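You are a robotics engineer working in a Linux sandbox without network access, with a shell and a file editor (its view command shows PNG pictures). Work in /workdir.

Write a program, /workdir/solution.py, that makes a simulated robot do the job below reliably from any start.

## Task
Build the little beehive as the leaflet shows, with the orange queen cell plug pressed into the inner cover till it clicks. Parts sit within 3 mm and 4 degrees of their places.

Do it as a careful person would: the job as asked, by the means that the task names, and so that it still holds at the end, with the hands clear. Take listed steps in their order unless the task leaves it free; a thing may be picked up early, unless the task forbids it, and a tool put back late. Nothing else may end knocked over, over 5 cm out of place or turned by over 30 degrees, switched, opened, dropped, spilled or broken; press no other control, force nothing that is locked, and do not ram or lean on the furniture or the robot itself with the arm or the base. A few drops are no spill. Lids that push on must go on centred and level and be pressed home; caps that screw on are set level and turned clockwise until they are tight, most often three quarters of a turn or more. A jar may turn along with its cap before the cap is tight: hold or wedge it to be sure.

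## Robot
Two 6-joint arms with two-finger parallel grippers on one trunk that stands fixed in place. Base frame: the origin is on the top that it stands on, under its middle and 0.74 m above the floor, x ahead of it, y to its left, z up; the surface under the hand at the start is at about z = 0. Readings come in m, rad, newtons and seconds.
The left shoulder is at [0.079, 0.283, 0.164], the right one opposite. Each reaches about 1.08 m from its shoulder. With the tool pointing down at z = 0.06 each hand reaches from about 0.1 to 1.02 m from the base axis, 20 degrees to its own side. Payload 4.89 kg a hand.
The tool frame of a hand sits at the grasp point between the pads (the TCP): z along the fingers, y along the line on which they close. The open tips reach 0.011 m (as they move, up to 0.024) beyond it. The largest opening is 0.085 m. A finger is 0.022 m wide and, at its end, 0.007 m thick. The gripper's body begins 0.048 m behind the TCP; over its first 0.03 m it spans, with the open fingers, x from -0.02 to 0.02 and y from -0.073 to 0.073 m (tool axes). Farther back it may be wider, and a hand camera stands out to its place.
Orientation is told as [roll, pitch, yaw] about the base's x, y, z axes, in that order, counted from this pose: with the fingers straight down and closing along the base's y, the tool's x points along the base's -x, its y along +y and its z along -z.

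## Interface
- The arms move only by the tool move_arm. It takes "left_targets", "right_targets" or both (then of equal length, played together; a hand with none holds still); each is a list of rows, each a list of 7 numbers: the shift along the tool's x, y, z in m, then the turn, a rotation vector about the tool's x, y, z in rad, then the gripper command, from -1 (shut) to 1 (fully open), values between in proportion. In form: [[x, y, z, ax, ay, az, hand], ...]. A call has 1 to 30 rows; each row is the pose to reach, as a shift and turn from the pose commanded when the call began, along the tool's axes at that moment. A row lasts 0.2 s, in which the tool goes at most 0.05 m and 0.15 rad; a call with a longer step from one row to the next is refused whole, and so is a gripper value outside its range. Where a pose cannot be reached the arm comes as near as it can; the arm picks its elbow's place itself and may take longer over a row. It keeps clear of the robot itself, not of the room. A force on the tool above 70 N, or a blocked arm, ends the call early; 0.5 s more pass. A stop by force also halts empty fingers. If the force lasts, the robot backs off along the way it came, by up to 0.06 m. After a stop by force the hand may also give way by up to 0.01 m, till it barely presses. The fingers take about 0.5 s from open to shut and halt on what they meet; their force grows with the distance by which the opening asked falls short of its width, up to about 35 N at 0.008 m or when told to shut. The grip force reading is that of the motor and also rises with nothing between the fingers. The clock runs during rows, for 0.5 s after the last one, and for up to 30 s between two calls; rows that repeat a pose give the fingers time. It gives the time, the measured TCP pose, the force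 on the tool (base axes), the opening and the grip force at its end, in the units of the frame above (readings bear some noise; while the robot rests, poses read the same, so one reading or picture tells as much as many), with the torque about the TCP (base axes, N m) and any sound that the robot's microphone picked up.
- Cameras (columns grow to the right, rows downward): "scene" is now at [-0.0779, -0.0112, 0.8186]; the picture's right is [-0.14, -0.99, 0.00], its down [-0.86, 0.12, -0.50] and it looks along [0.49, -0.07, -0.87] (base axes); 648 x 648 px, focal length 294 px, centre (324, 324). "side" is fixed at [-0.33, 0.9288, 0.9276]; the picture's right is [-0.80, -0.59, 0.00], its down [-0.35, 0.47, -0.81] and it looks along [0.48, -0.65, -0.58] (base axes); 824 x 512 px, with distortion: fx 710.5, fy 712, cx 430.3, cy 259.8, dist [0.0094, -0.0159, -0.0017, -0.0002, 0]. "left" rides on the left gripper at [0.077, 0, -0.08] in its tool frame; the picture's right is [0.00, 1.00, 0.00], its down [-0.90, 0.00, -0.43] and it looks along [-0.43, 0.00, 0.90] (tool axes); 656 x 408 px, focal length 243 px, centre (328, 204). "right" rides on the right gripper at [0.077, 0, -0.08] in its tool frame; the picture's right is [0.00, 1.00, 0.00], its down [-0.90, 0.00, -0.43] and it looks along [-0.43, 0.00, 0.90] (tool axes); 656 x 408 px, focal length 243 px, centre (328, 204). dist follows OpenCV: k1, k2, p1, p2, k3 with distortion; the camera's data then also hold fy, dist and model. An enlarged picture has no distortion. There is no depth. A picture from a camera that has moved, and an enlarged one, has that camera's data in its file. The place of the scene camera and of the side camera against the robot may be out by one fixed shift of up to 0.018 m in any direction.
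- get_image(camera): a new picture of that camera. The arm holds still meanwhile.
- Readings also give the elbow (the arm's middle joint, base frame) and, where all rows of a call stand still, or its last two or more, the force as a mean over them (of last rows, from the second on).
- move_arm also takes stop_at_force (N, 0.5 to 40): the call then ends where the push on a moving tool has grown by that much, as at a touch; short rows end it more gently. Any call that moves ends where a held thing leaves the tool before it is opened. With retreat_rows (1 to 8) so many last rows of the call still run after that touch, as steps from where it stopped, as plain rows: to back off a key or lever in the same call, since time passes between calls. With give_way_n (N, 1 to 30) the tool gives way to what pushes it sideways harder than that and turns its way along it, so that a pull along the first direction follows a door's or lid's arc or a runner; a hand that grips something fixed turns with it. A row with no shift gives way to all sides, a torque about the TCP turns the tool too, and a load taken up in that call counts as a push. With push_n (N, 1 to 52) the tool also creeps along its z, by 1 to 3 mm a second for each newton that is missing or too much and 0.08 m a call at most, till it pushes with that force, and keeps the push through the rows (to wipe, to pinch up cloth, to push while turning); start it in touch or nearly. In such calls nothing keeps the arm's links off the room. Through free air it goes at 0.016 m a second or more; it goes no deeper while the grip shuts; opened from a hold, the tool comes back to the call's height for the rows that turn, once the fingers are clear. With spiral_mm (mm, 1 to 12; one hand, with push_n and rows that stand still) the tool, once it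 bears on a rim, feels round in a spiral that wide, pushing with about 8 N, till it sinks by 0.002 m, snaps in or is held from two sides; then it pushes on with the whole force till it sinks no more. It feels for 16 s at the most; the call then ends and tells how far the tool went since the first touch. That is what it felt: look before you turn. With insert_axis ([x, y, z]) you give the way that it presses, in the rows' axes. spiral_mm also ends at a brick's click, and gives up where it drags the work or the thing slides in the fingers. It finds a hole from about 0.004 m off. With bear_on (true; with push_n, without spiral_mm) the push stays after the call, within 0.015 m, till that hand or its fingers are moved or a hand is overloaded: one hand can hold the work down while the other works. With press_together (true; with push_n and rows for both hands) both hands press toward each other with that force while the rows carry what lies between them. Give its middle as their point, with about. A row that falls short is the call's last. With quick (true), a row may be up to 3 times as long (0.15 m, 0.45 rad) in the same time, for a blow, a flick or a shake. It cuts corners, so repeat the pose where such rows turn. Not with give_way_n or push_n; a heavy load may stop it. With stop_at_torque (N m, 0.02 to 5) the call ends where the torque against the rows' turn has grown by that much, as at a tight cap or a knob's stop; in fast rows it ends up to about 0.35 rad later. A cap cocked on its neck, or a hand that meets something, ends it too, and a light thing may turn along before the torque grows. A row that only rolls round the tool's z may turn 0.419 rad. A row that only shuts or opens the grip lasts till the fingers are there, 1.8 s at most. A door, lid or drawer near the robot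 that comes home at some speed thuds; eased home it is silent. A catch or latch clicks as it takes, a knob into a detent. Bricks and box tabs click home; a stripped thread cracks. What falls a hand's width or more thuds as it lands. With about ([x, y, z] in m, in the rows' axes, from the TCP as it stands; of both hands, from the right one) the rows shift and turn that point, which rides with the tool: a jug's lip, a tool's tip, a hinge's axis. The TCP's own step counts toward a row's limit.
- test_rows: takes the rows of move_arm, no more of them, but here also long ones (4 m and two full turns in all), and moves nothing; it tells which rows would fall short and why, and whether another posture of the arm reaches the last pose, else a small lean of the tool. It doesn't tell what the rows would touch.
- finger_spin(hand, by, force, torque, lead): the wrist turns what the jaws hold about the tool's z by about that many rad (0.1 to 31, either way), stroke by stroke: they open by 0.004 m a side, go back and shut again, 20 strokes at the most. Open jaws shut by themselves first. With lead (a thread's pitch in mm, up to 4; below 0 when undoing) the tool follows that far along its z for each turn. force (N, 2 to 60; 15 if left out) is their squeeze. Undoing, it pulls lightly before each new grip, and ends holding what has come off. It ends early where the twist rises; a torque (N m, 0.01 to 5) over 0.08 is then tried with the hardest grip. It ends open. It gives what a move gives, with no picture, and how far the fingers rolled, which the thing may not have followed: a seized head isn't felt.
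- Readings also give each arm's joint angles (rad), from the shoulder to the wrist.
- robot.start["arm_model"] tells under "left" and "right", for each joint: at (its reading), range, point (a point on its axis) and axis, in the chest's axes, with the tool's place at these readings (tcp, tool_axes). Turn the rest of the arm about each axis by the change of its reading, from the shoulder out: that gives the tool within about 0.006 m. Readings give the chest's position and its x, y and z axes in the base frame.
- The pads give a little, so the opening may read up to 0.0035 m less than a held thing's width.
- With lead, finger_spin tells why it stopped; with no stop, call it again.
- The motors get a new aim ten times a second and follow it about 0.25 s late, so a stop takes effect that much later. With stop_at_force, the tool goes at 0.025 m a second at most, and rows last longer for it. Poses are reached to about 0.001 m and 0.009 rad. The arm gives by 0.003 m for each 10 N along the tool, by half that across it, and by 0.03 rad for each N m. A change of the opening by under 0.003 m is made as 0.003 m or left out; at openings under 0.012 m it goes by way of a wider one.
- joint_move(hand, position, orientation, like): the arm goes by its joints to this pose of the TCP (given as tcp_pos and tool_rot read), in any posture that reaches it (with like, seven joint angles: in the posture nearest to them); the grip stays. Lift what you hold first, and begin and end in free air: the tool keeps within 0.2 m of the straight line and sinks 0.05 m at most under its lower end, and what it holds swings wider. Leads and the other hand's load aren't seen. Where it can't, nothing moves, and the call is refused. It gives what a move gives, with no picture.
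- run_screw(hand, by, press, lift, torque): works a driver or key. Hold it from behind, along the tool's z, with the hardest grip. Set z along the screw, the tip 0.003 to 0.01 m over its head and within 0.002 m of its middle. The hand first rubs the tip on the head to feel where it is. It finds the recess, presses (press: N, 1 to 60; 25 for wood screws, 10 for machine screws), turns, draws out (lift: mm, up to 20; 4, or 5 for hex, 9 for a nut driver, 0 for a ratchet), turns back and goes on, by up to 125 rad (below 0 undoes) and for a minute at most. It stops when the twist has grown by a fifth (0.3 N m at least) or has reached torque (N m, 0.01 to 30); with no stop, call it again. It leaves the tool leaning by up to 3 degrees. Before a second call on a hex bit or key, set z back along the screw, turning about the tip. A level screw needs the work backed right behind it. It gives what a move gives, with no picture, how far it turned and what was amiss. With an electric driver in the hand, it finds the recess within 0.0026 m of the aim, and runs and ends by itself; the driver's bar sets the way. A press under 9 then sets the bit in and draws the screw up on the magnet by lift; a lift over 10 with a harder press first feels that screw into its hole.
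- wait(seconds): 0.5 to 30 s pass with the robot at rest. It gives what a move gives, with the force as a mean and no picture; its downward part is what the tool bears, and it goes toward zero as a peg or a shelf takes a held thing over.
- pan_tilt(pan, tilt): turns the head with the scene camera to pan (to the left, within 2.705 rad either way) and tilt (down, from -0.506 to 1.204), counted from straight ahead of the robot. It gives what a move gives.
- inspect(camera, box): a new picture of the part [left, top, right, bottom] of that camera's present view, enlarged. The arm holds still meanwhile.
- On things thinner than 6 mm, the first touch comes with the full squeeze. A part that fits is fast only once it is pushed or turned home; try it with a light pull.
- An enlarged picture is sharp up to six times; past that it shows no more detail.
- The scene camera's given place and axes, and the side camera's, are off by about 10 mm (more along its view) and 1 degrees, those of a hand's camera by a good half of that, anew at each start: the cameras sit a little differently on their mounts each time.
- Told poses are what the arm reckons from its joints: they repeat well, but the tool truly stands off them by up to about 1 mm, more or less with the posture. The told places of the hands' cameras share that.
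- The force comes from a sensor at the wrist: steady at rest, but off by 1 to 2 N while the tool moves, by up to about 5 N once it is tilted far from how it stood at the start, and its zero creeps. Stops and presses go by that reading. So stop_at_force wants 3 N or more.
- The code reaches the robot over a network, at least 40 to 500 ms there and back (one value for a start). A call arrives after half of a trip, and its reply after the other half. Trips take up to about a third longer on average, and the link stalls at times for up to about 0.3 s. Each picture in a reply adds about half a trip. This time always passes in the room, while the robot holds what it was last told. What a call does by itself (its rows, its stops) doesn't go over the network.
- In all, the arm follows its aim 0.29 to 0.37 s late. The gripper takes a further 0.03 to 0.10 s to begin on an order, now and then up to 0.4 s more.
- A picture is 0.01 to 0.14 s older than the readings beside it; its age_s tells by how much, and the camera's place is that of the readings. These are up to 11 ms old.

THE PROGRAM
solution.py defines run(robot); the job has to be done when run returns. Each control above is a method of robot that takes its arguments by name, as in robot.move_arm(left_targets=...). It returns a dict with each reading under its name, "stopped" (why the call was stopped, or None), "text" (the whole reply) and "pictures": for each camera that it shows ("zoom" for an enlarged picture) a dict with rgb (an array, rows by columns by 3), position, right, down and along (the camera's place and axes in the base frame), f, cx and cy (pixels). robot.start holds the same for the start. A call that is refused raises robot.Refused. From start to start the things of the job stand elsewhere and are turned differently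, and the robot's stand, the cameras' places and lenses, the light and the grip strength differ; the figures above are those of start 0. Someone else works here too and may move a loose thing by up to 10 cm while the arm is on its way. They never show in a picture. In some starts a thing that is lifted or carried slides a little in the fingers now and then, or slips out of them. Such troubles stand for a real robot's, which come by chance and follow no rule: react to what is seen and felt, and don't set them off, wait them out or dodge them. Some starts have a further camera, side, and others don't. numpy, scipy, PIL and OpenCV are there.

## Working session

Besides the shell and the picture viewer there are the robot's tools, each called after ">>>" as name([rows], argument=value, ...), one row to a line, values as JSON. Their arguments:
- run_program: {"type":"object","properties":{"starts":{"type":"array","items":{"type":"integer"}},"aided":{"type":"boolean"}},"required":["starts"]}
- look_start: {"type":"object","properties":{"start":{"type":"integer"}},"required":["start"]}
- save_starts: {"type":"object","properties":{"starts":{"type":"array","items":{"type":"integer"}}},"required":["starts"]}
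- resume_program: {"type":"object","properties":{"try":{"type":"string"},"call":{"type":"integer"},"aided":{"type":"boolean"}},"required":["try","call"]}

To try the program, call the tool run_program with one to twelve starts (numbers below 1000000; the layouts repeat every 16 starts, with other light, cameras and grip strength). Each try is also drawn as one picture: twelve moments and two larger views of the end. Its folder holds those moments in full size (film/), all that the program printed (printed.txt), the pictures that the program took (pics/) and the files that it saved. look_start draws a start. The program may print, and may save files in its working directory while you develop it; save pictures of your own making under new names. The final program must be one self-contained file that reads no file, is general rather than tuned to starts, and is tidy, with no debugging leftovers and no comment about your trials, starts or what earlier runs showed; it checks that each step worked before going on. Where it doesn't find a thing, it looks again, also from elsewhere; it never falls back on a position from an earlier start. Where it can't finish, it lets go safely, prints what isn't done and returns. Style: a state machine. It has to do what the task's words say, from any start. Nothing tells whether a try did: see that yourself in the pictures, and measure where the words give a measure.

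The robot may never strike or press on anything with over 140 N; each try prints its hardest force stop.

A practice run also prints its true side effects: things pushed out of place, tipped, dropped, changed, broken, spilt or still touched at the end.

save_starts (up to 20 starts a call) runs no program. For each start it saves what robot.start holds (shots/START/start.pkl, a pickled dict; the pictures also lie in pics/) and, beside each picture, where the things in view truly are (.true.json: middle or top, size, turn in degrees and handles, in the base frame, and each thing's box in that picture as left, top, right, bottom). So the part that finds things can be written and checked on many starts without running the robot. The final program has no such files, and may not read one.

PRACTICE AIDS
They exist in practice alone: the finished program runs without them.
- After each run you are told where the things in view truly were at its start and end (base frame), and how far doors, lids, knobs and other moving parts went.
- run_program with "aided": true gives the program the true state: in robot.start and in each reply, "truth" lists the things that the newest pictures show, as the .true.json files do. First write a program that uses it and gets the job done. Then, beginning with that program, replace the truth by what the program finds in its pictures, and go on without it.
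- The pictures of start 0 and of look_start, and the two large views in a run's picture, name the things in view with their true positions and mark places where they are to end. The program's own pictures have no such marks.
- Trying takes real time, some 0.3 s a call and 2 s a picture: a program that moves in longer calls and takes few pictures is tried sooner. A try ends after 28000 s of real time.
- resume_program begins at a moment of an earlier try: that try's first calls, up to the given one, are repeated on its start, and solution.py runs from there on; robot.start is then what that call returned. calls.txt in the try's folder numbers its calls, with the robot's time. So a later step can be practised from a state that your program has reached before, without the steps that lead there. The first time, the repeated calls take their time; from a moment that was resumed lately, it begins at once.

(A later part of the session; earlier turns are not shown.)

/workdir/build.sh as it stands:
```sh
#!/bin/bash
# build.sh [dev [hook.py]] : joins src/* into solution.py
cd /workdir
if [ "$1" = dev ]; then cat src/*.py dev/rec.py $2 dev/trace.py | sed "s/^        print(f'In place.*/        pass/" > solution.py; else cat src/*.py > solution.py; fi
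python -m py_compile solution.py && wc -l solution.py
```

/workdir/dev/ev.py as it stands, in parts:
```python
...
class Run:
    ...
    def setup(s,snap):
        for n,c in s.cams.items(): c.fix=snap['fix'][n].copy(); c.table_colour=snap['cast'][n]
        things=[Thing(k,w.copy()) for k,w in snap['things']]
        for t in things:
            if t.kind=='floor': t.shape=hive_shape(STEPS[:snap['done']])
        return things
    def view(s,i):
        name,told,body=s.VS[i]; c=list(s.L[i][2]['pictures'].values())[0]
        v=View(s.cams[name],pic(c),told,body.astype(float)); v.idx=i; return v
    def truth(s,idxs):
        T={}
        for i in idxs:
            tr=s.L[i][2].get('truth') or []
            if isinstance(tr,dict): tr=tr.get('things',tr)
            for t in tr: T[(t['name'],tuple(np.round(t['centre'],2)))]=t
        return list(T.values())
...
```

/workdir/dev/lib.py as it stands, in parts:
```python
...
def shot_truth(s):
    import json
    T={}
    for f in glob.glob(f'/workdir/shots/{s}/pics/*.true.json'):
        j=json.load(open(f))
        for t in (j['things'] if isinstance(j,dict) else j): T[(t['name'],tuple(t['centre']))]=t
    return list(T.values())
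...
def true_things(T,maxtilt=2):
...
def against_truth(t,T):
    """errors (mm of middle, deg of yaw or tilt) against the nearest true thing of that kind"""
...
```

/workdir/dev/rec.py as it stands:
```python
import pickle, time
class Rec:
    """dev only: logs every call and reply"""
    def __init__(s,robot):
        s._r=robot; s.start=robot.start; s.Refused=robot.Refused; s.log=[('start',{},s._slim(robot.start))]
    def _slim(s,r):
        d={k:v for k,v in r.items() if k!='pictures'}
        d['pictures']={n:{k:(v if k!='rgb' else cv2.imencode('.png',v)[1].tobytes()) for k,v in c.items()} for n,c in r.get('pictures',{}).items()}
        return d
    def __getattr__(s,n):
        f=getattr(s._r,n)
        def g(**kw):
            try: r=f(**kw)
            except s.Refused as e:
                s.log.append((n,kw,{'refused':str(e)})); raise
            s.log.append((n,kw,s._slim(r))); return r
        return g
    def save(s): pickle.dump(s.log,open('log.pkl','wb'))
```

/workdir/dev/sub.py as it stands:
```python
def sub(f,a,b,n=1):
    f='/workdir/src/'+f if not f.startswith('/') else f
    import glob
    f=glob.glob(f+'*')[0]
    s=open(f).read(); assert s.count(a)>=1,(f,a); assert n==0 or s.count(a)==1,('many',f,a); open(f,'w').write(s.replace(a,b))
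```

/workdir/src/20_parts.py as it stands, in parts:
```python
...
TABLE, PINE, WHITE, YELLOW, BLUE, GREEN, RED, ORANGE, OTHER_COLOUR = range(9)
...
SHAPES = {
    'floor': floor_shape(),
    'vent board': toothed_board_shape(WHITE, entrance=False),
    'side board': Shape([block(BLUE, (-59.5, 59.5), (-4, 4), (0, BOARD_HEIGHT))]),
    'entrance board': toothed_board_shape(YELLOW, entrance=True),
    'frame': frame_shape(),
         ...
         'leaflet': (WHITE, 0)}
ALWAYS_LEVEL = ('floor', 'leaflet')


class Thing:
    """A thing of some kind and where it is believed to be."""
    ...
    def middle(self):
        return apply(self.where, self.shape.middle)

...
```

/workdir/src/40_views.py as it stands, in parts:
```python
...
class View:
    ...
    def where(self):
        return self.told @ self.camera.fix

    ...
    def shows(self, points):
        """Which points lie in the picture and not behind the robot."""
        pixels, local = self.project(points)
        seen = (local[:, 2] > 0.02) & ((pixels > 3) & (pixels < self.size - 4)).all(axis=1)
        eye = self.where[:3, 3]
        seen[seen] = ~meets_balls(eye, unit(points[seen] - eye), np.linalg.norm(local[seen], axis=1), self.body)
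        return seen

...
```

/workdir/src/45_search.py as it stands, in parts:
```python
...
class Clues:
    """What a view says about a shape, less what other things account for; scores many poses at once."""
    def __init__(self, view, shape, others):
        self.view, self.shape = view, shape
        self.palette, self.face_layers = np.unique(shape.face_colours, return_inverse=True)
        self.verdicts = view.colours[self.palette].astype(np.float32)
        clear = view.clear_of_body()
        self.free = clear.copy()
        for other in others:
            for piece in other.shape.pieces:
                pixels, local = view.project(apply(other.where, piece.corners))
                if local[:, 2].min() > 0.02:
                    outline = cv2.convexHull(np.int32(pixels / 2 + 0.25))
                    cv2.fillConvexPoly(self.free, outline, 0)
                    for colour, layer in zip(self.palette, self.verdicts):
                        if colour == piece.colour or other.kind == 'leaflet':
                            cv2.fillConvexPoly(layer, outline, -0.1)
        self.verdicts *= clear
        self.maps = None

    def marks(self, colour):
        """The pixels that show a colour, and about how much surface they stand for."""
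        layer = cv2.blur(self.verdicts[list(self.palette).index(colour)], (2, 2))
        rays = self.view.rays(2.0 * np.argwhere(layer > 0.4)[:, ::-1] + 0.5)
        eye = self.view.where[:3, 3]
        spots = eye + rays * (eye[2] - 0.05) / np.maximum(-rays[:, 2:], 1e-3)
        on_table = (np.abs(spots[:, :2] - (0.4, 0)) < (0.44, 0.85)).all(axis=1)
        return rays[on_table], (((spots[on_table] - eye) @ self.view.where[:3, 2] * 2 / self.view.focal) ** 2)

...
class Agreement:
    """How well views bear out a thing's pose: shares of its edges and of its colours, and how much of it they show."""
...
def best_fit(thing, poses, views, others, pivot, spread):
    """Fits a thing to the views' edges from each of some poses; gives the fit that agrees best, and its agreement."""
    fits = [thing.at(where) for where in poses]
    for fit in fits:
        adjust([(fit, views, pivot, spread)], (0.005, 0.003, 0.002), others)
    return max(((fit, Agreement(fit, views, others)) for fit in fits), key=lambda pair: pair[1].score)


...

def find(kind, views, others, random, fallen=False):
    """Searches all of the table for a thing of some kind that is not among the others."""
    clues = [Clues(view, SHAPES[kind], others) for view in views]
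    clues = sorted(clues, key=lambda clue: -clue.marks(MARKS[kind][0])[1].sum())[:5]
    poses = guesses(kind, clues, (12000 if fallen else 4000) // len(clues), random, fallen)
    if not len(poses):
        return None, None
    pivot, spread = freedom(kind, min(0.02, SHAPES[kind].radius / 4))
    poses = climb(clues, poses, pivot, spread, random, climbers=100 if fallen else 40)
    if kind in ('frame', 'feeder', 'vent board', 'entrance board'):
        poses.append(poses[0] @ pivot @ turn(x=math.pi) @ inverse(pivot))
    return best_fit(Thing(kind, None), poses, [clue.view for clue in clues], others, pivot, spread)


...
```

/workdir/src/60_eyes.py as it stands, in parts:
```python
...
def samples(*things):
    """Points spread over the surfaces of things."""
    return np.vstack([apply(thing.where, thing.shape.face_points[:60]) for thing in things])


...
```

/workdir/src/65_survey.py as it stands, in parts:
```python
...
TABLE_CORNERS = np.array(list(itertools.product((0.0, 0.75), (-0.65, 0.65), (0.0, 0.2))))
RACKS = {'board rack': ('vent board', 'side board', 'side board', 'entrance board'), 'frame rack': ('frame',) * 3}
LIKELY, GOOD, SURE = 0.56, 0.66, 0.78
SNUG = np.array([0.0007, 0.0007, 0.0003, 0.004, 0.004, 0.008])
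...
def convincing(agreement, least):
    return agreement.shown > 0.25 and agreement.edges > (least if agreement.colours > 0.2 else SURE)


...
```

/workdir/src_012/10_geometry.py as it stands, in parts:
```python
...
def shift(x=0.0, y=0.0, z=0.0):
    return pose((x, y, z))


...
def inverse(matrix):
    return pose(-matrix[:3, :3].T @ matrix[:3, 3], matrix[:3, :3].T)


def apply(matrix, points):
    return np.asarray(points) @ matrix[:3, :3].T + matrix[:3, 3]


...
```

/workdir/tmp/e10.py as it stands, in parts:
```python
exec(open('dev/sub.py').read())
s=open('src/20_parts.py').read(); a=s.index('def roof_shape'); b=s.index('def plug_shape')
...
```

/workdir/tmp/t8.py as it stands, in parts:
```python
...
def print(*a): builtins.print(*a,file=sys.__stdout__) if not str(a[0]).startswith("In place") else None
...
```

```bash
cd /workdir; export OMP_NUM_THREADS=1; python dev/ev.py runs/013_start122 all 0 0 | head -60; python dev/ev.py runs/013_start123 all 0 0 | head -60
```

```text
0 56 hive lllllrrrrrsslr  [-0.61  0.15  0.01  0.17  0.  ]
1 56 stock lllllrrrrrsslr cpu 24.9 12
     roof [ 0.74 -1.24  0.63  0.01  0.1 ] e0.78 c0.87 s14.79
     feeder [ 0.16 -1.21 -0.7   0.43  0.97] e0.80 c0.79 s11.83
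     side board [-0.5   0.15  1.13 -0.23  0.21] e0.85 c0.71 s4.13
     side board [ 0.09  0.12  0.14 -0.24  0.43] e0.84 c0.81 s4.01
     entrance board [-0.03  0.38  0.45 -0.36  0.13] e0.77 c0.86 s10.11
     vent board [-0.94  0.66  0.99 -0.3   0.43] e0.75 c0.62 s10.60
     cover [-0.51  0.02  0.26 -0.1   0.42] e0.78 c0.93 s10.76
     frame [-0.12 -0.26 -0.3   0.25  0.23] e0.75 c0.78 s23.91
     frame [-0.59 -1.03 -0.46  0.3   0.9 ] e0.71 c0.49 s14.84
     plug [-0.37  0.07  0.2   0.    0.  ] e0.75 c0.73 s16.55
     leaflet [-9.09 -2.61 -0.52 -0.32  0.01] e0.49 c0.59 s5.33
2 64 stock lllllrrrrrsslrrr cpu 12.1 12
     roof [ 0.35 -0.95  1.    0.01  0.04] e0.77 c0.88 s16.39
     feeder [ 0.07 -1.04 -0.58  0.5   0.86] e0.78 c0.79 s12.55
     side board [-0.5   0.15  1.13 -0.23  0.21] e0.85 c0.71 s4.13
     side board [ 0.09  0.12  0.15 -0.24  0.42] e0.84 c0.81 s4.01
     entrance board [-0.03  0.38  0.45 -0.36  0.13] e0.77 c0.86 s10.11
     vent board [-0.94  0.66  0.99 -0.3   0.43] e0.75 c0.62 s10.60
     cover [-0.51  0.02  0.26 -0.1   0.42] e0.78 c0.93 s10.76
     frame [-0.08 -0.2  -0.29  0.33  0.15] e0.75 c0.78 s25.00
     frame [-0.8  -0.2  -0.54  0.43  0.17] e0.70 c0.48 s15.59
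     plug [-0.35  0.08  0.23  0.    0.05] e0.75 c0.73 s16.55
     leaflet [-9.79 -3.02 -0.52 -0.48  0.01] e0.49 c0.59 s5.35
3 71 stock lllllrrrrrsslrrrrr cpu 11.7 12
     roof [ 0.48 -1.01  0.91 -0.03  0.04] e0.78 c0.89 s18.83
     feeder [-0.26 -0.78 -0.41  0.7   0.59] e0.77 c0.79 s15.21
     side board [-0.5   0.15  1.13 -0.23  0.21] e0.85 c0.71 s4.13
     side board [ 0.09  0.12  0.14 -0.24  0.43] e0.84 c0.81 s4.01
     entrance board [-0.04  0.39  0.45 -0.36  0.14] e0.77 c0.86 s10.11
     vent board [-0.94  0.66  0.99 -0.3   0.43] e0.75 c0.62 s10.60
     cover [-0.51  0.02  0.26 -0.1   0.42] e0.78 c0.93 s10.76
     frame [-0.12 -0.16 -0.15  0.37  0.2 ] e0.77 c0.78 s28.39
     frame [-0.49  0.09 -0.48  0.33  0.41] e0.70 c0.49 s19.31
     plug [-0.32  0.12  0.31  0.   -0.1 ] e0.74 c0.73 s17.27
     leaflet [-9.92 -3.06 -0.52 -0.5   0.01] e0.49 c0.59 s5.35
4 78 stock lllllrrrrrsslrrrrrrr cpu 7.9 13
     roof [ 0.69 -1.    0.87  0.    0.05] e0.78 c0.91 s20.58
     feeder [-0.1  -0.82 -0.47  0.73  0.61] e0.78 c0.81 s17.56
     side board [-0.5   0.15  1.13 -0.23  0.21] e0.85 c0.71 s4.13
     side board [ 0.09  0.12  0.14 -0.24  0.43] e0.84 c0.81 s4.01
     entrance board [-0.03  0.37  0.45 -0.36  0.13] e0.77 c0.86 s10.11
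     vent board [-0.94  0.66  0.99 -0.3   0.43] e0.75 c0.62 s10.60
     cover [-0.51  0.02  0.26 -0.1   0.42] e0.78 c0.93 s10.77
     frame [-0.01 -0.19 -0.25  0.37  0.11] e0.77 c0.78 s31.94
     frame [-0.48 -0.02 -0.44  0.36  0.3 ] e0.82 c0.80 s17.66
     plug [-0.22  0.1   0.14  0.    0.24] e0.74 c0.75 s18.80
     leaflet [-9.92 -3.06 -0.52 -0.5   0.01] e0.49 c0.59 s5.38
     frame [-0.21 -0.22 -0.49  0.46  0.01] e0.79 c0.67 s21.68
5 84 vent board slr  err [-0.39  0.34 -0.48 -0.28  0.4 ] was [-0.9  0.7  1.  -0.3  0.4] e0.88 c0.59 s3.22
6 94 vent board slr  err [-0.04 -0.17 -0.49 -0.07  0.25] was [ 0.2 -0.3 -1.1  0.1  0.2] e0.87 c0.97 s3.48
7 94 hive slr  [-0.66  0.11  0.01  0.23  0.  ]
8 103 hive slr  [-0.43  0.03  0.01  0.22  0.  ]
9 103 vent board slr  err [-0.44  0.26 -0.13 -0.55  0.03] was [-0.7  0.4 -0.1 -0.7  0.2] e0.89 c0.94 s2.70
0 61 hive lllllrrrrrsslr  [-0.23 -0.4  -0.02 -0.43  0.  ]
1 61 stock lllllrrrrrsslr cpu 25.0 12
     leaflet [27.99 -5.86 -0.52 -0.13  0.01] e0.41 c0.62 s6.02
     roof [ 0.31 -0.65  0.7   0.29  0.15] e0.83 c0.85 s14.83
     feeder [-1.   -0.87  0.43  0.25  1.01] e0.79 c0.79 s9.93
     side board [-0.88 -0.12 -0.29 -0.01  0.1 ] e0.87 c0.85 s5.48
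     side board [-0.71 -0.43 -0.37 -0.12  0.18] e0.92 c0.88 s5.05
     vent board [-0.05  0.32  0.19 -0.04  0.07] e0.77 c0.69 s11.16
     cover [-0.79  0.33 -0.21  0.21  0.05] e0.83 c0.97 s11.39
     frame [-0.53 -0.71  0.34  0.19  0.99] e0.75 c0.82 s18.52
     frame [-0.89 -1.16  0.04  0.16  0.75] e0.71 c0.50 s11.04
     plug [-0.1  -0.63  0.28  0.   -1.64] e0.82 c0.71 s16.62
     entrance board [-0.28  0.55 -0.06 -0.02  0.06] e0.84 c0.88 s8.71
2 68 stock lllllrrrrrsslrrr cpu 11.9 12
     leaflet [27.98 -5.86 -0.52 -0.13  0.01] e0.39 c0.62 s6.39
     roof [ 0.09 -0.38  0.91  0.3   0.08] e0.83 c0.87 s16.15
     feeder [-1.11 -0.71  0.54  0.43  0.98] e0.79 c0.80 s11.16
     side board [-0.88 -0.11 -0.29 -0.02  0.11] e0.87 c0.85 s5.48
     side board [-0.7  -0.42 -0.36 -0.12  0.18] e0.92 c0.88 s5.05
     vent board [-0.05  0.32  0.19 -0.04  0.07] e0.77 c0.69 s11.16
     cover [-0.79  0.33 -0.21  0.21  0.05] e0.83 c0.97 s11.39
     frame [-0.52 -0.49  0.44  0.28  0.87] e0.75 c0.81 s19.19
     frame [-0.89 -0.63  0.24  0.34  0.46] e0.69 c0.50 s11.93
     plug [-0.12 -0.64  0.28  0.   -1.72] e0.82 c0.71 s16.68
     entrance board [-0.27  0.54 -0.07 -0.02  0.07] e0.84 c0.88 s8.71
3 74 stock lllllrrrrrsslrrrrr cpu 11.2 12
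     leaflet [27.99 -5.86 -0.52 -0.13  0.01] e0.39 c0.62 s6.73
     roof [-0.01 -0.25  1.01  0.29  0.07] e0.83 c0.88 s17.75
     feeder [-1.11 -0.71  0.54  0.43  0.98] e0.79 c0.80 s11.16
     side board [-0.88 -0.11 -0.29 -0.02  0.11] e0.87 c0.85 s5.48
     side board [-0.7  -0.42 -0.36 -0.12  0.18] e0.92 c0.88 s5.05
     vent board [-0.05  0.32  0.19 -0.04  0.07] e0.77 c0.69 s11.16
     cover [-0.79  0.33 -0.21  0.21  0.05] e0.83 c0.97 s11.39
     frame [-0.51 -0.43  0.45  0.32  0.91] e0.74 c0.82 s21.21
     frame [-0.91 -0.61  0.3   0.37  0.48] e0.68 c0.50 s13.20
     plug [-0.13 -0.64  0.19  0.   -1.43] e0.82 c0.73 s18.18
     entrance board [-0.28  0.54 -0.07 -0.02  0.06] e0.84 c0.88 s8.71
4 82 stock lllllrrrrrsslrrrrrrr cpu 12.5 12
     leaflet [28.   -5.86 -0.52 -0.13  0.01] e0.39 c0.62 s6.73
     roof [ 0.07 -0.32  1.02  0.32  0.07] e0.83 c0.88 s18.54
     feeder [-1.23 -0.91  0.51  0.3   1.01] e0.79 c0.81 s12.18
     side board [-0.88 -0.11 -0.29 -0.02  0.1 ] e0.87 c0.85 s5.48
     side board [-0.7  -0.42 -0.36 -0.12  0.18] e0.92 c0.88 s5.05
     vent board [-0.05  0.32  0.19 -0.04  0.07] e0.77 c0.69 s11.16
     cover [-0.79  0.33 -0.21  0.21  0.05] e0.83 c0.97 s11.39
     frame [-0.5  -0.45  0.44  0.27  0.81] e0.75 c0.80 s24.38
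     frame [-0.91 -0.55  0.38  0.19  0.3 ] e0.67 c0.54 s16.32
     plug [-0.   -0.68  0.31  0.   -1.03] e0.80 c0.73 s21.29
     entrance board [-0.28  0.54 -0.07 -0.02  0.06] e0.84 c0.88 s8.71
5 89 stock lllllrrrrrsslrrrrrrrrr cpu 12.8 12
     leaflet [28.   -5.86 -0.52 -0.12  0.01] e0.39 c0.62 s6.73
     roof [ 0.02 -0.3   0.95  0.32  0.02] e0.82 c0.88 s19.76
     feeder [-1.34 -0.85  0.52  0.25  1.01] e0.78 c0.81 s12.79
     side board [-0.88 -0.11 -0.29 -0.01  0.1 ] e0.87 c0.85 s5.48
     side board [-0.7  -0.42 -0.36 -0.12  0.18] e0.92 c0.88 s5.05
     vent board [-0.05  0.32  0.19 -0.04  0.07] e0.77 c0.69 s11.16
     cover [-0.79  0.33 -0.21  0.21  0.05] e0.83 c0.97 s11.39
     frame [-0.5  -0.33  0.4   0.23  0.73] e0.74 c0.79 s27.24
     frame [-0.92 -0.51  0.3   0.1   0.3 ] e0.66 c0.54 s18.63
     plug [ 0.16 -0.68  0.36  0.   -0.91] e0.81 c0.73 s22.89
```

```bash
cd /workdir; export OMP_NUM_THREADS=1; cat > tmp/q1.py <<'E'
exec(open('/workdir/dev/ev.py').read().split("if __name__")[0])
for run,j in (('013_start122',1),('013_start123',1),('013_start123',3)):
    r=Run('runs/'+run); e=r.EV[j]; A=r.setup(e['after']); V=[r.view(i) for i in e['views']]; T=r.truth(e['views'])
    TT=[t for t in true_things(T) if t.kind=='frame']
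    fr=[t for t in A if t.kind=='frame']
    miss=[t for t in TT if min(np.linalg.norm(t.middle-f.middle) for f in fr)>0.01][0]
    print(run,[np.round(t.middle,3) for t in TT],'missing',miss.middle)
    ag=Agreement(miss,V,A); print(' truth e%.2f c%.2f s%.2f score %.4f'%(ag.edges,ag.colours,ag.shown,ag.score))
    clues=[Clues(v,SHAPES['frame'],A) for v in V]
    print(' marks',[round(c.marks(PINE)[1].sum()*1e4,1) for c in clues])
    print(' shows',[round(v.shows(samples(miss)).mean(),1) for v in V])
    for s in range(4):
        t,ag=find('frame',V,A,np.random.default_rng(s),False)
        print('  ',t.middle,against_truth(t,T),'e%.2f c%.2f s%.2f score %.4f'%(ag.edges,ag.colours,ag.shown,ag.score))
E
python tmp/q1.py
```

```text
013_start122 [array([ 0.34, -0.32,  0.06]), array([ 0.34, -0.37,  0.06]), array([ 0.33, -0.41,  0.06])] missing [ 0.34 -0.37  0.06]
 truth e0.80 c0.66 s13.85 score 0.0908
 marks [np.float64(168.0), np.float64(82.3), np.float64(199.5), np.float64(20.7), np.float64(63.8), np.float64(84.8), np.float64(16.6), np.float64(86.8), np.float64(111.6), np.float64(84.3), np.float64(36.1), np.float64(109.4), np.float64(10.0), np.float64(56.7)]
 shows [np.float64(1.0), np.float64(1.0), np.float64(1.0), np.float64(0.6), np.float64(1.0), np.float64(1.0), np.float64(0.0), np.float64(1.0), np.float64(0.9), np.float64(0.8), np.float64(0.7), np.float64(1.0), np.float64(0.0), np.float64(1.0)]
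   [ 0.37 -0.94  0.06] [  31.55 -529.93    4.45  -87.11  164.7 ] e0.60 c0.23 s6.47 score 0.0194
   [ 0.37 -0.99  0.06] [  32.54 -571.21    1.27  -84.07  175.75] e0.70 c0.36 s5.48 score 0.0225
   [ 0.37 -0.85  0.06] [  31.59 -436.88   -1.35  -83.16    7.  ] e0.52 c0.17 s7.57 score 0.0172
   [ 0.36 -0.93  0.05] [  27.89 -517.55   -7.55  -86.47  168.53] e0.63 c0.21 s6.88 score 0.0224
013_start123 [array([ 0.3 , -0.43,  0.06]), array([ 0.28, -0.47,  0.06]), array([ 0.25, -0.51,  0.06])] missing [ 0.28 -0.47  0.06]
 truth e0.76 c0.59 s10.18 score 0.0564
 marks [np.float64(77.4), np.float64(109.3), np.float64(13.8), np.float64(67.4), np.float64(56.9), np.float64(21.0), np.float64(54.1), np.float64(85.2), np.float64(70.6), np.float64(25.6), np.float64(47.8), np.float64(68.7), np.float64(9.4), np.float64(28.9)]
 shows [np.float64(1.0), np.float64(0.9), np.float64(0.0), np.float64(0.0), np.float64(0.4), np.float64(0.1), np.float64(0.5), np.float64(1.0), np.float64(1.0), np.float64(0.0), np.float64(1.0), np.float64(1.0), np.float64(0.0), np.float64(1.0)]
   [ 0.37 -0.94  0.06] [ 114.94 -435.93    6.23  -59.18   12.58] e0.45 c0.02 s8.71 score 0.0121
   [ 0.36 -0.99  0.05] [ 112.69 -479.61   -5.63  -57.29  170.  ] e0.55 c0.00 s9.10 score 0.0197
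   [ 0.36 -0.98  0.06] [ 112.88 -477.62    2.2   -57.26  175.56] e0.54 c0.02 s8.97 score 0.0189
   [ 0.36 -1.01  0.06] [ 110.72 -507.57   -2.82  -54.29   13.2 ] e0.53 c0.03 s8.27 score 0.0175
013_start123 [array([ 0.3 , -0.43,  0.06]), array([ 0.28, -0.47,  0.06]), array([ 0.25, -0.51,  0.06])] missing [ 0.28 -0.47  0.06]
 truth e0.74 c0.61 s11.81 score 0.0649
 marks [np.float64(77.4), np.float64(109.3), np.float64(13.8), np.float64(66.2), np.float64(56.9), np.float64(20.7), np.float64(54.1), np.float64(83.8), np.float64(72.8), np.float64(25.6), np.float64(47.8), np.float64(69.3), np.float64(9.4), np.float64(29.3), np.float64(0.0), np.float64(36.3), np.float64(6.8), np.float64(12.6)]
 shows [np.float64(1.0), np.float64(0.9), np.float64(0.0), np.float64(0.0), np.float64(0.4), np.float64(0.1), np.float64(0.5), np.float64(1.0), np.float64(1.0), np.float64(0.0), np.float64(1.0), np.float64(1.0), np.float64(0.0), np.float64(1.0), np.float64(0.0), np.float64(0.3), np.float64(0.0), np.float64(0.7)]
   [ 0.36 -0.99  0.07] [ 112.76 -482.84    8.6   -57.23  173.84] e0.55 c0.03 s8.80 score 0.0202
   [ 0.37 -0.95  0.06] [ 123.71 -440.55    3.22  -56.71   11.58] e0.48 c-0.02 s8.64 score 0.0132
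   [ 0.36 -0.99  0.05] [ 112.91 -479.62   -9.79  -57.24    9.92] e0.51 c0.03 s8.58 score 0.0159
   [ 0.38 -0.97  0.05] [ 132.19 -463.16   -3.5   -57.84   14.5 ] e0.52 c-0.04 s8.58 score 0.0156
```

```bash
cd /workdir; export OMP_NUM_THREADS=1; cat > tmp/q2.py <<'E'
exec(open('/workdir/dev/lib.py').read())
for s in range(16):
    TT=true_things(shot_truth(s))
    fl=[t for t in TT if t.kind=='floor'][0]
    out=f'{s} hive {fl.middle[:2]} '
    for kinds in (('frame',),('vent board','side board','entrance board')):
        S=[t for t in TT if t.kind in kinds]
        if not S: continue
        P=np.array([apply(inverse(S[0].where),t.where[:3,3]) for t in S])*1e3
        ax=0 if kinds==('frame',) else 1
        o=np.argsort(P[:,ax]); out+=' | '+' '.join(f'{S[i].kind[0]}{P[i,ax]:.1f}/{P[i,1-ax]:.1f}' for i in o)
    ys=[t.middle[1]-fl.middle[1] for t in TT]; xs=[t.middle[0] for t in TT if t.kind!='leaflet']
    print(out,'| y %.2f %.2f x %.2f %.2f'%(min(ys),max(ys),min(xs),max(xs)))
E
python tmp/q2.py
```

```text
0 hive [0.4  0.01]  | f-0.0/0.0 f45.9/0.5 f92.1/0.0 | s0.0/0.0 s44.4/0.3 e87.6/-0.2 v131.9/0.1 | y -0.39 0.28 x 0.14 0.53
1 hive [0.42 0.19]  | f-0.0/-0.0 f45.5/0.7 f91.9/0.2 | s0.0/0.0 s43.7/0.4 e87.5/0.8 v131.2/1.2 | y -0.42 0.30 x 0.18 0.57
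2 hive [0.39 0.01]  | f0.0/0.0 f45.4/-1.3 f91.7/-1.4 | s0.0/0.0 s44.0/0.5 e88.1/0.9 v132.1/1.4 | y -0.43 0.32 x 0.20 0.54
3 hive [ 0.42 -0.01]  | f0.0/0.0 f46.8/0.0 f92.7/-0.3 | s0.0/0.0 s43.0/-0.3 e87.3/0.0 v131.6/0.4 | y -0.33 0.30 x 0.17 0.59
4 hive [0.41 0.01]  | f0.0/0.0 f46.2/1.2 f91.9/1.0 | e0.0/0.0 v42.7/-1.0 | y -0.46 0.34 x 0.23 0.57
5 hive [0.4  0.02]  | f0.0/0.0 f46.1/-0.2 f92.2/-0.4 | s0.0/0.0 e44.4/0.4 v88.2/-0.6 | y -0.42 0.27 x 0.20 0.55
6 hive [ 0.44 -0.09]  | f0.0/0.0 f46.3/0.2 f92.5/0.3 | s0.0/0.0 s44.0/0.5 e88.1/0.9 v132.1/1.4 | y -0.43 0.32 x 0.20 0.55
7 hive [ 0.44 -0.13]  | f-0.0/0.0 f46.1/-0.1 f91.7/0.7 | s0.0/0.0 s44.0/-0.8 e88.0/-0.5 v132.0/-0.3 | y -0.40 0.35 x 0.18 0.49
8 hive [ 0.42 -0.13]  | f0.0/0.0 f45.3/-0.8 f91.5/-1.3 | s-0.0/-0.0 s43.9/0.1 e87.9/0.3 v131.8/0.4 | y -0.43 0.29 x 0.13 0.52
9 hive [ 0.41 -0.04]  | s0.0/0.0 s44.4/0.6 e88.0/0.7 v131.5/0.8 | y -0.38 0.35 x 0.18 0.55
10 hive [ 0.4  -0.13]  | f0.0/0.0 f46.0/0.6 f92.0/1.2 | s0.0/-0.0 s44.4/0.6 e88.0/0.7 v132.4/1.4 | y -0.40 0.37 x 0.12 0.54
11 hive [ 0.43 -0.2 ]  | f0.0/-0.0 f46.0/0.5 f91.3/0.4 | s0.0/0.0 s44.6/-0.3 e88.3/-0.4 v132.3/0.6 | y -0.44 0.30 x 0.20 0.53
12 hive [ 0.37 -0.13]  | f0.0/0.0 f46.3/-0.2 f91.5/-0.4 | s0.0/0.0 s44.2/-0.5 e87.8/-0.2 v132.0/-0.7 | y -0.44 0.35 x 0.15 0.45
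13 hive [0.42 0.01]  | f0.0/0.0 f46.3/-0.6 f92.7/-0.3 | v0.0/-0.0 | y -0.45 0.27 x 0.20 0.44
14 hive [ 0.45 -0.  ]  | f-0.0/0.0 f45.9/-0.4 f91.5/0.2 | s0.0/0.0 s44.6/-0.3 e88.3/-0.2 v131.9/-0.1 | y -0.49 0.28 x 0.12 0.55
15 hive [ 0.46 -0.11]  | f0.0/0.0 f46.5/-0.5 f91.9/-0.2 | s0.0/0.0 s44.0/-0.9 e88.6/-0.6 v132.6/-1.5 | y -0.46 0.35 x 0.19 0.53
```

```bash
cd /workdir; export OMP_NUM_THREADS=1; cat > tmp/e1.py <<'E'
exec(open('dev/sub.py').read())
sub('65', """RACKS = {'board rack': ('vent board', 'side board', 'side board', 'entrance board'), 'frame rack': ('frame',) * 3}
""", "")
sub('20', """ALWAYS_LEVEL = ('floor', 'leaflet')
""", """ALWAYS_LEVEL = ('floor', 'leaflet')
RACKS = {'board rack': ('vent board', 'side board', 'side board', 'entrance board'), 'frame rack': ('frame',) * 3}
SLOT_PITCH = {'board rack': np.array([0, 0.044, 0]), 'frame rack': np.array([0.046, 0, 0])}
""")
sub('45', """        self.verdicts *= clear
        self.maps = None
""", """        self.verdicts *= clear
        self.table = next(((other.middle[1], 0.62) for other in others if other.kind == 'floor'), (0, 0.85))
        self.maps = None
""")
sub('45', "(np.abs(spots[:, :2] - (0.4, 0)) < (0.44, 0.85))", "(np.abs(spots[:, :2] - (0.4, self.table[0])) < (0.44, self.table[1]))")
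sub('45', '''def find(kind, views''', '''def free_slots(kind, others):
    """Poses in the empty rack slots next to those in which other things stand."""
    slots = [other.where @ shift(*side * SLOT_PITCH[rack]) for rack, kinds in RACKS.items() if kind in kinds
             for other in others if other.kind in kinds and other.where[2, 2] > 0.95 for side in (-1, 1)]
    return [slot for slot in slots if all(np.linalg.norm(slot[:3, 3] - other.where[:3, 3]) > 0.02 for other in others)]


def find(kind, views''')
sub('45', "return best_fit(Thing(kind, None), poses, [clue.view", "return best_fit(Thing(kind, None), poses + free_slots(kind, others), [clue.view")
sub('65', """    return agreement.shown > 0.25 and agreement.edges > (least if agreement.colours > 0.2 else SURE)
""", """    \"\"\"Whether enough edges agree; the better the colours agree, the fewer are needed.\"\"\"
    return agreement.shown > 0.25 and agreement.edges > np.interp(agreement.colours, (0.15, 0.25, 0.7, 0.9), (SURE, least, least, least - 0.08))
""")
E
python tmp/e1.py; python tmp/q1.py
```

```text
013_start122 [array([ 0.34, -0.32,  0.06]), array([ 0.34, -0.37,  0.06]), array([ 0.33, -0.41,  0.06])] missing [ 0.34 -0.37  0.06]
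 truth e0.80 c0.66 s13.85 score 0.0908
 marks [np.float64(100.6), np.float64(63.3), np.float64(95.5), np.float64(20.0), np.float64(58.2), np.float64(84.8), np.float64(16.6), np.float64(66.1), np.float64(76.8), np.float64(78.0), np.float64(34.9), np.float64(59.2), np.float64(10.0), np.float64(56.7)]
 shows [np.float64(1.0), np.float64(1.0), np.float64(1.0), np.float64(0.6), np.float64(1.0), np.float64(1.0), np.float64(0.0), np.float64(1.0), np.float64(0.9), np.float64(0.8), np.float64(0.7), np.float64(1.0), np.float64(0.0), np.float64(1.0)]
   [ 0.33 -0.37  0.06] [-0.3  -2.28 -1.37  0.36  1.43] e0.81 c0.61 s5.05 score 0.0336
   [ 0.33 -0.37  0.06] [-0.3  -2.28 -1.37  0.36  1.43] e0.81 c0.61 s5.05 score 0.0336
   [ 0.33 -0.37  0.06] [-0.3  -2.28 -1.37  0.36  1.43] e0.81 c0.61 s5.05 score 0.0336
   [ 0.33 -0.37  0.06] [-0.3  -2.28 -1.37  0.36  1.43] e0.81 c0.61 s5.05 score 0.0336
013_start123 [array([ 0.3 , -0.43,  0.06]), array([ 0.28, -0.47,  0.06]), array([ 0.25, -0.51,  0.06])] missing [ 0.28 -0.47  0.06]
 truth e0.76 c0.59 s10.18 score 0.0564
 marks [np.float64(62.1), np.float64(85.7), np.float64(13.8), np.float64(50.9), np.float64(48.1), np.float64(21.0), np.float64(54.1), np.float64(83.4), np.float64(64.5), np.float64(25.6), np.float64(47.8), np.float64(68.7), np.float64(9.4), np.float64(28.9)]
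 shows [np.float64(1.0), np.float64(0.9), np.float64(0.0), np.float64(0.0), np.float64(0.4), np.float64(0.1), np.float64(0.5), np.float64(1.0), np.float64(1.0), np.float64(0.0), np.float64(1.0), np.float64(1.0), np.float64(0.0), np.float64(1.0)]
   [ 0.28 -0.47  0.06] [-0.42 -0.03 -0.27  0.22  0.58] e0.82 c0.65 s5.80 score 0.0364
   [ 0.28 -0.47  0.06] [-0.42 -0.03 -0.27  0.22  0.58] e0.82 c0.65 s5.80 score 0.0364
   [ 0.28 -0.47  0.06] [-0.42 -0.03 -0.27  0.22  0.58] e0.82 c0.65 s5.80 score 0.0364
   [ 0.28 -0.47  0.06] [-0.42 -0.03 -0.27  0.22  0.58] e0.82 c0.65 s5.80 score 0.0364
013_start123 [array([ 0.3 , -0.43,  0.06]), array([ 0.28, -0.47,  0.06]), array([ 0.25, -0.51,  0.06])] missing [ 0.28 -0.47  0.06]
 truth e0.74 c0.61 s11.81 score 0.0649
 marks [np.float64(62.1), np.float64(85.7), np.float64(13.8), np.float64(49.8), np.float64(48.1), np.float64(20.7), np.float64(54.1), np.float64(82.0), np.float64(66.8), np.float64(25.6), np.float64(47.8), np.float64(69.3), np.float64(9.4), np.float64(29.3), np.float64(0.0), np.float64(29.2), np.float64(6.8), np.float64(12.6)]
 shows [np.float64(1.0), np.float64(0.9), np.float64(0.0), np.float64(0.0), np.float64(0.4), np.float64(0.1), np.float64(0.5), np.float64(1.0), np.float64(1.0), np.float64(0.0), np.float64(1.0), np.float64(1.0), np.float64(0.0), np.float64(1.0), np.float64(0.0), np.float64(0.3), np.float64(0.0), np.float64(0.7)]
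   [ 0.28 -0.47  0.06] [-0.46 -0.14 -0.27  0.22  0.71] e0.82 c0.65 s5.80 score 0.0364
   [ 0.28 -0.47  0.06] [-0.46 -0.14 -0.27  0.22  0.71] e0.82 c0.65 s5.80 score 0.0364
   [ 0.28 -0.47  0.06] [-0.46 -0.14 -0.27  0.22  0.71] e0.82 c0.65 s5.80 score 0.0364
   [ 0.28 -0.47  0.06] [-0.46 -0.14 -0.27  0.22  0.71] e0.82 c0.65 s5.80 score 0.0364
```

```bash
cd /workdir; export OMP_NUM_THREADS=1; ./build.sh dev; cat dev/fk.sh; timeout 500 dev/fk.sh "1:1" "11:1" 2>&1 | tail -12
```

```text
2174 solution.py
#!/bin/bash
export OMP_NUM_THREADS=1; cd /workdir
(python dev/fake.py $1 > tmp/o1.txt 2>&1 & python dev/fake.py $2 > tmp/o2.txt 2>&1; wait); cat tmp/o1.txt tmp/o2.txt | grep -v '^    {}' | sed -E 's/[a-z]+ ?:[lr] c[01]\.[0-9] f0\.[0-9]( \| )?//g; s/cpu \{[^}]*\}//' | grep -v '^ *$' | cut -c1-330
1 done 11 sim 447 calls 243  []
    side :r c5.1 f1.0 | 
11 done 11 sim 436 calls 235  []
    plug:l c3.5 f0.2 | 
```

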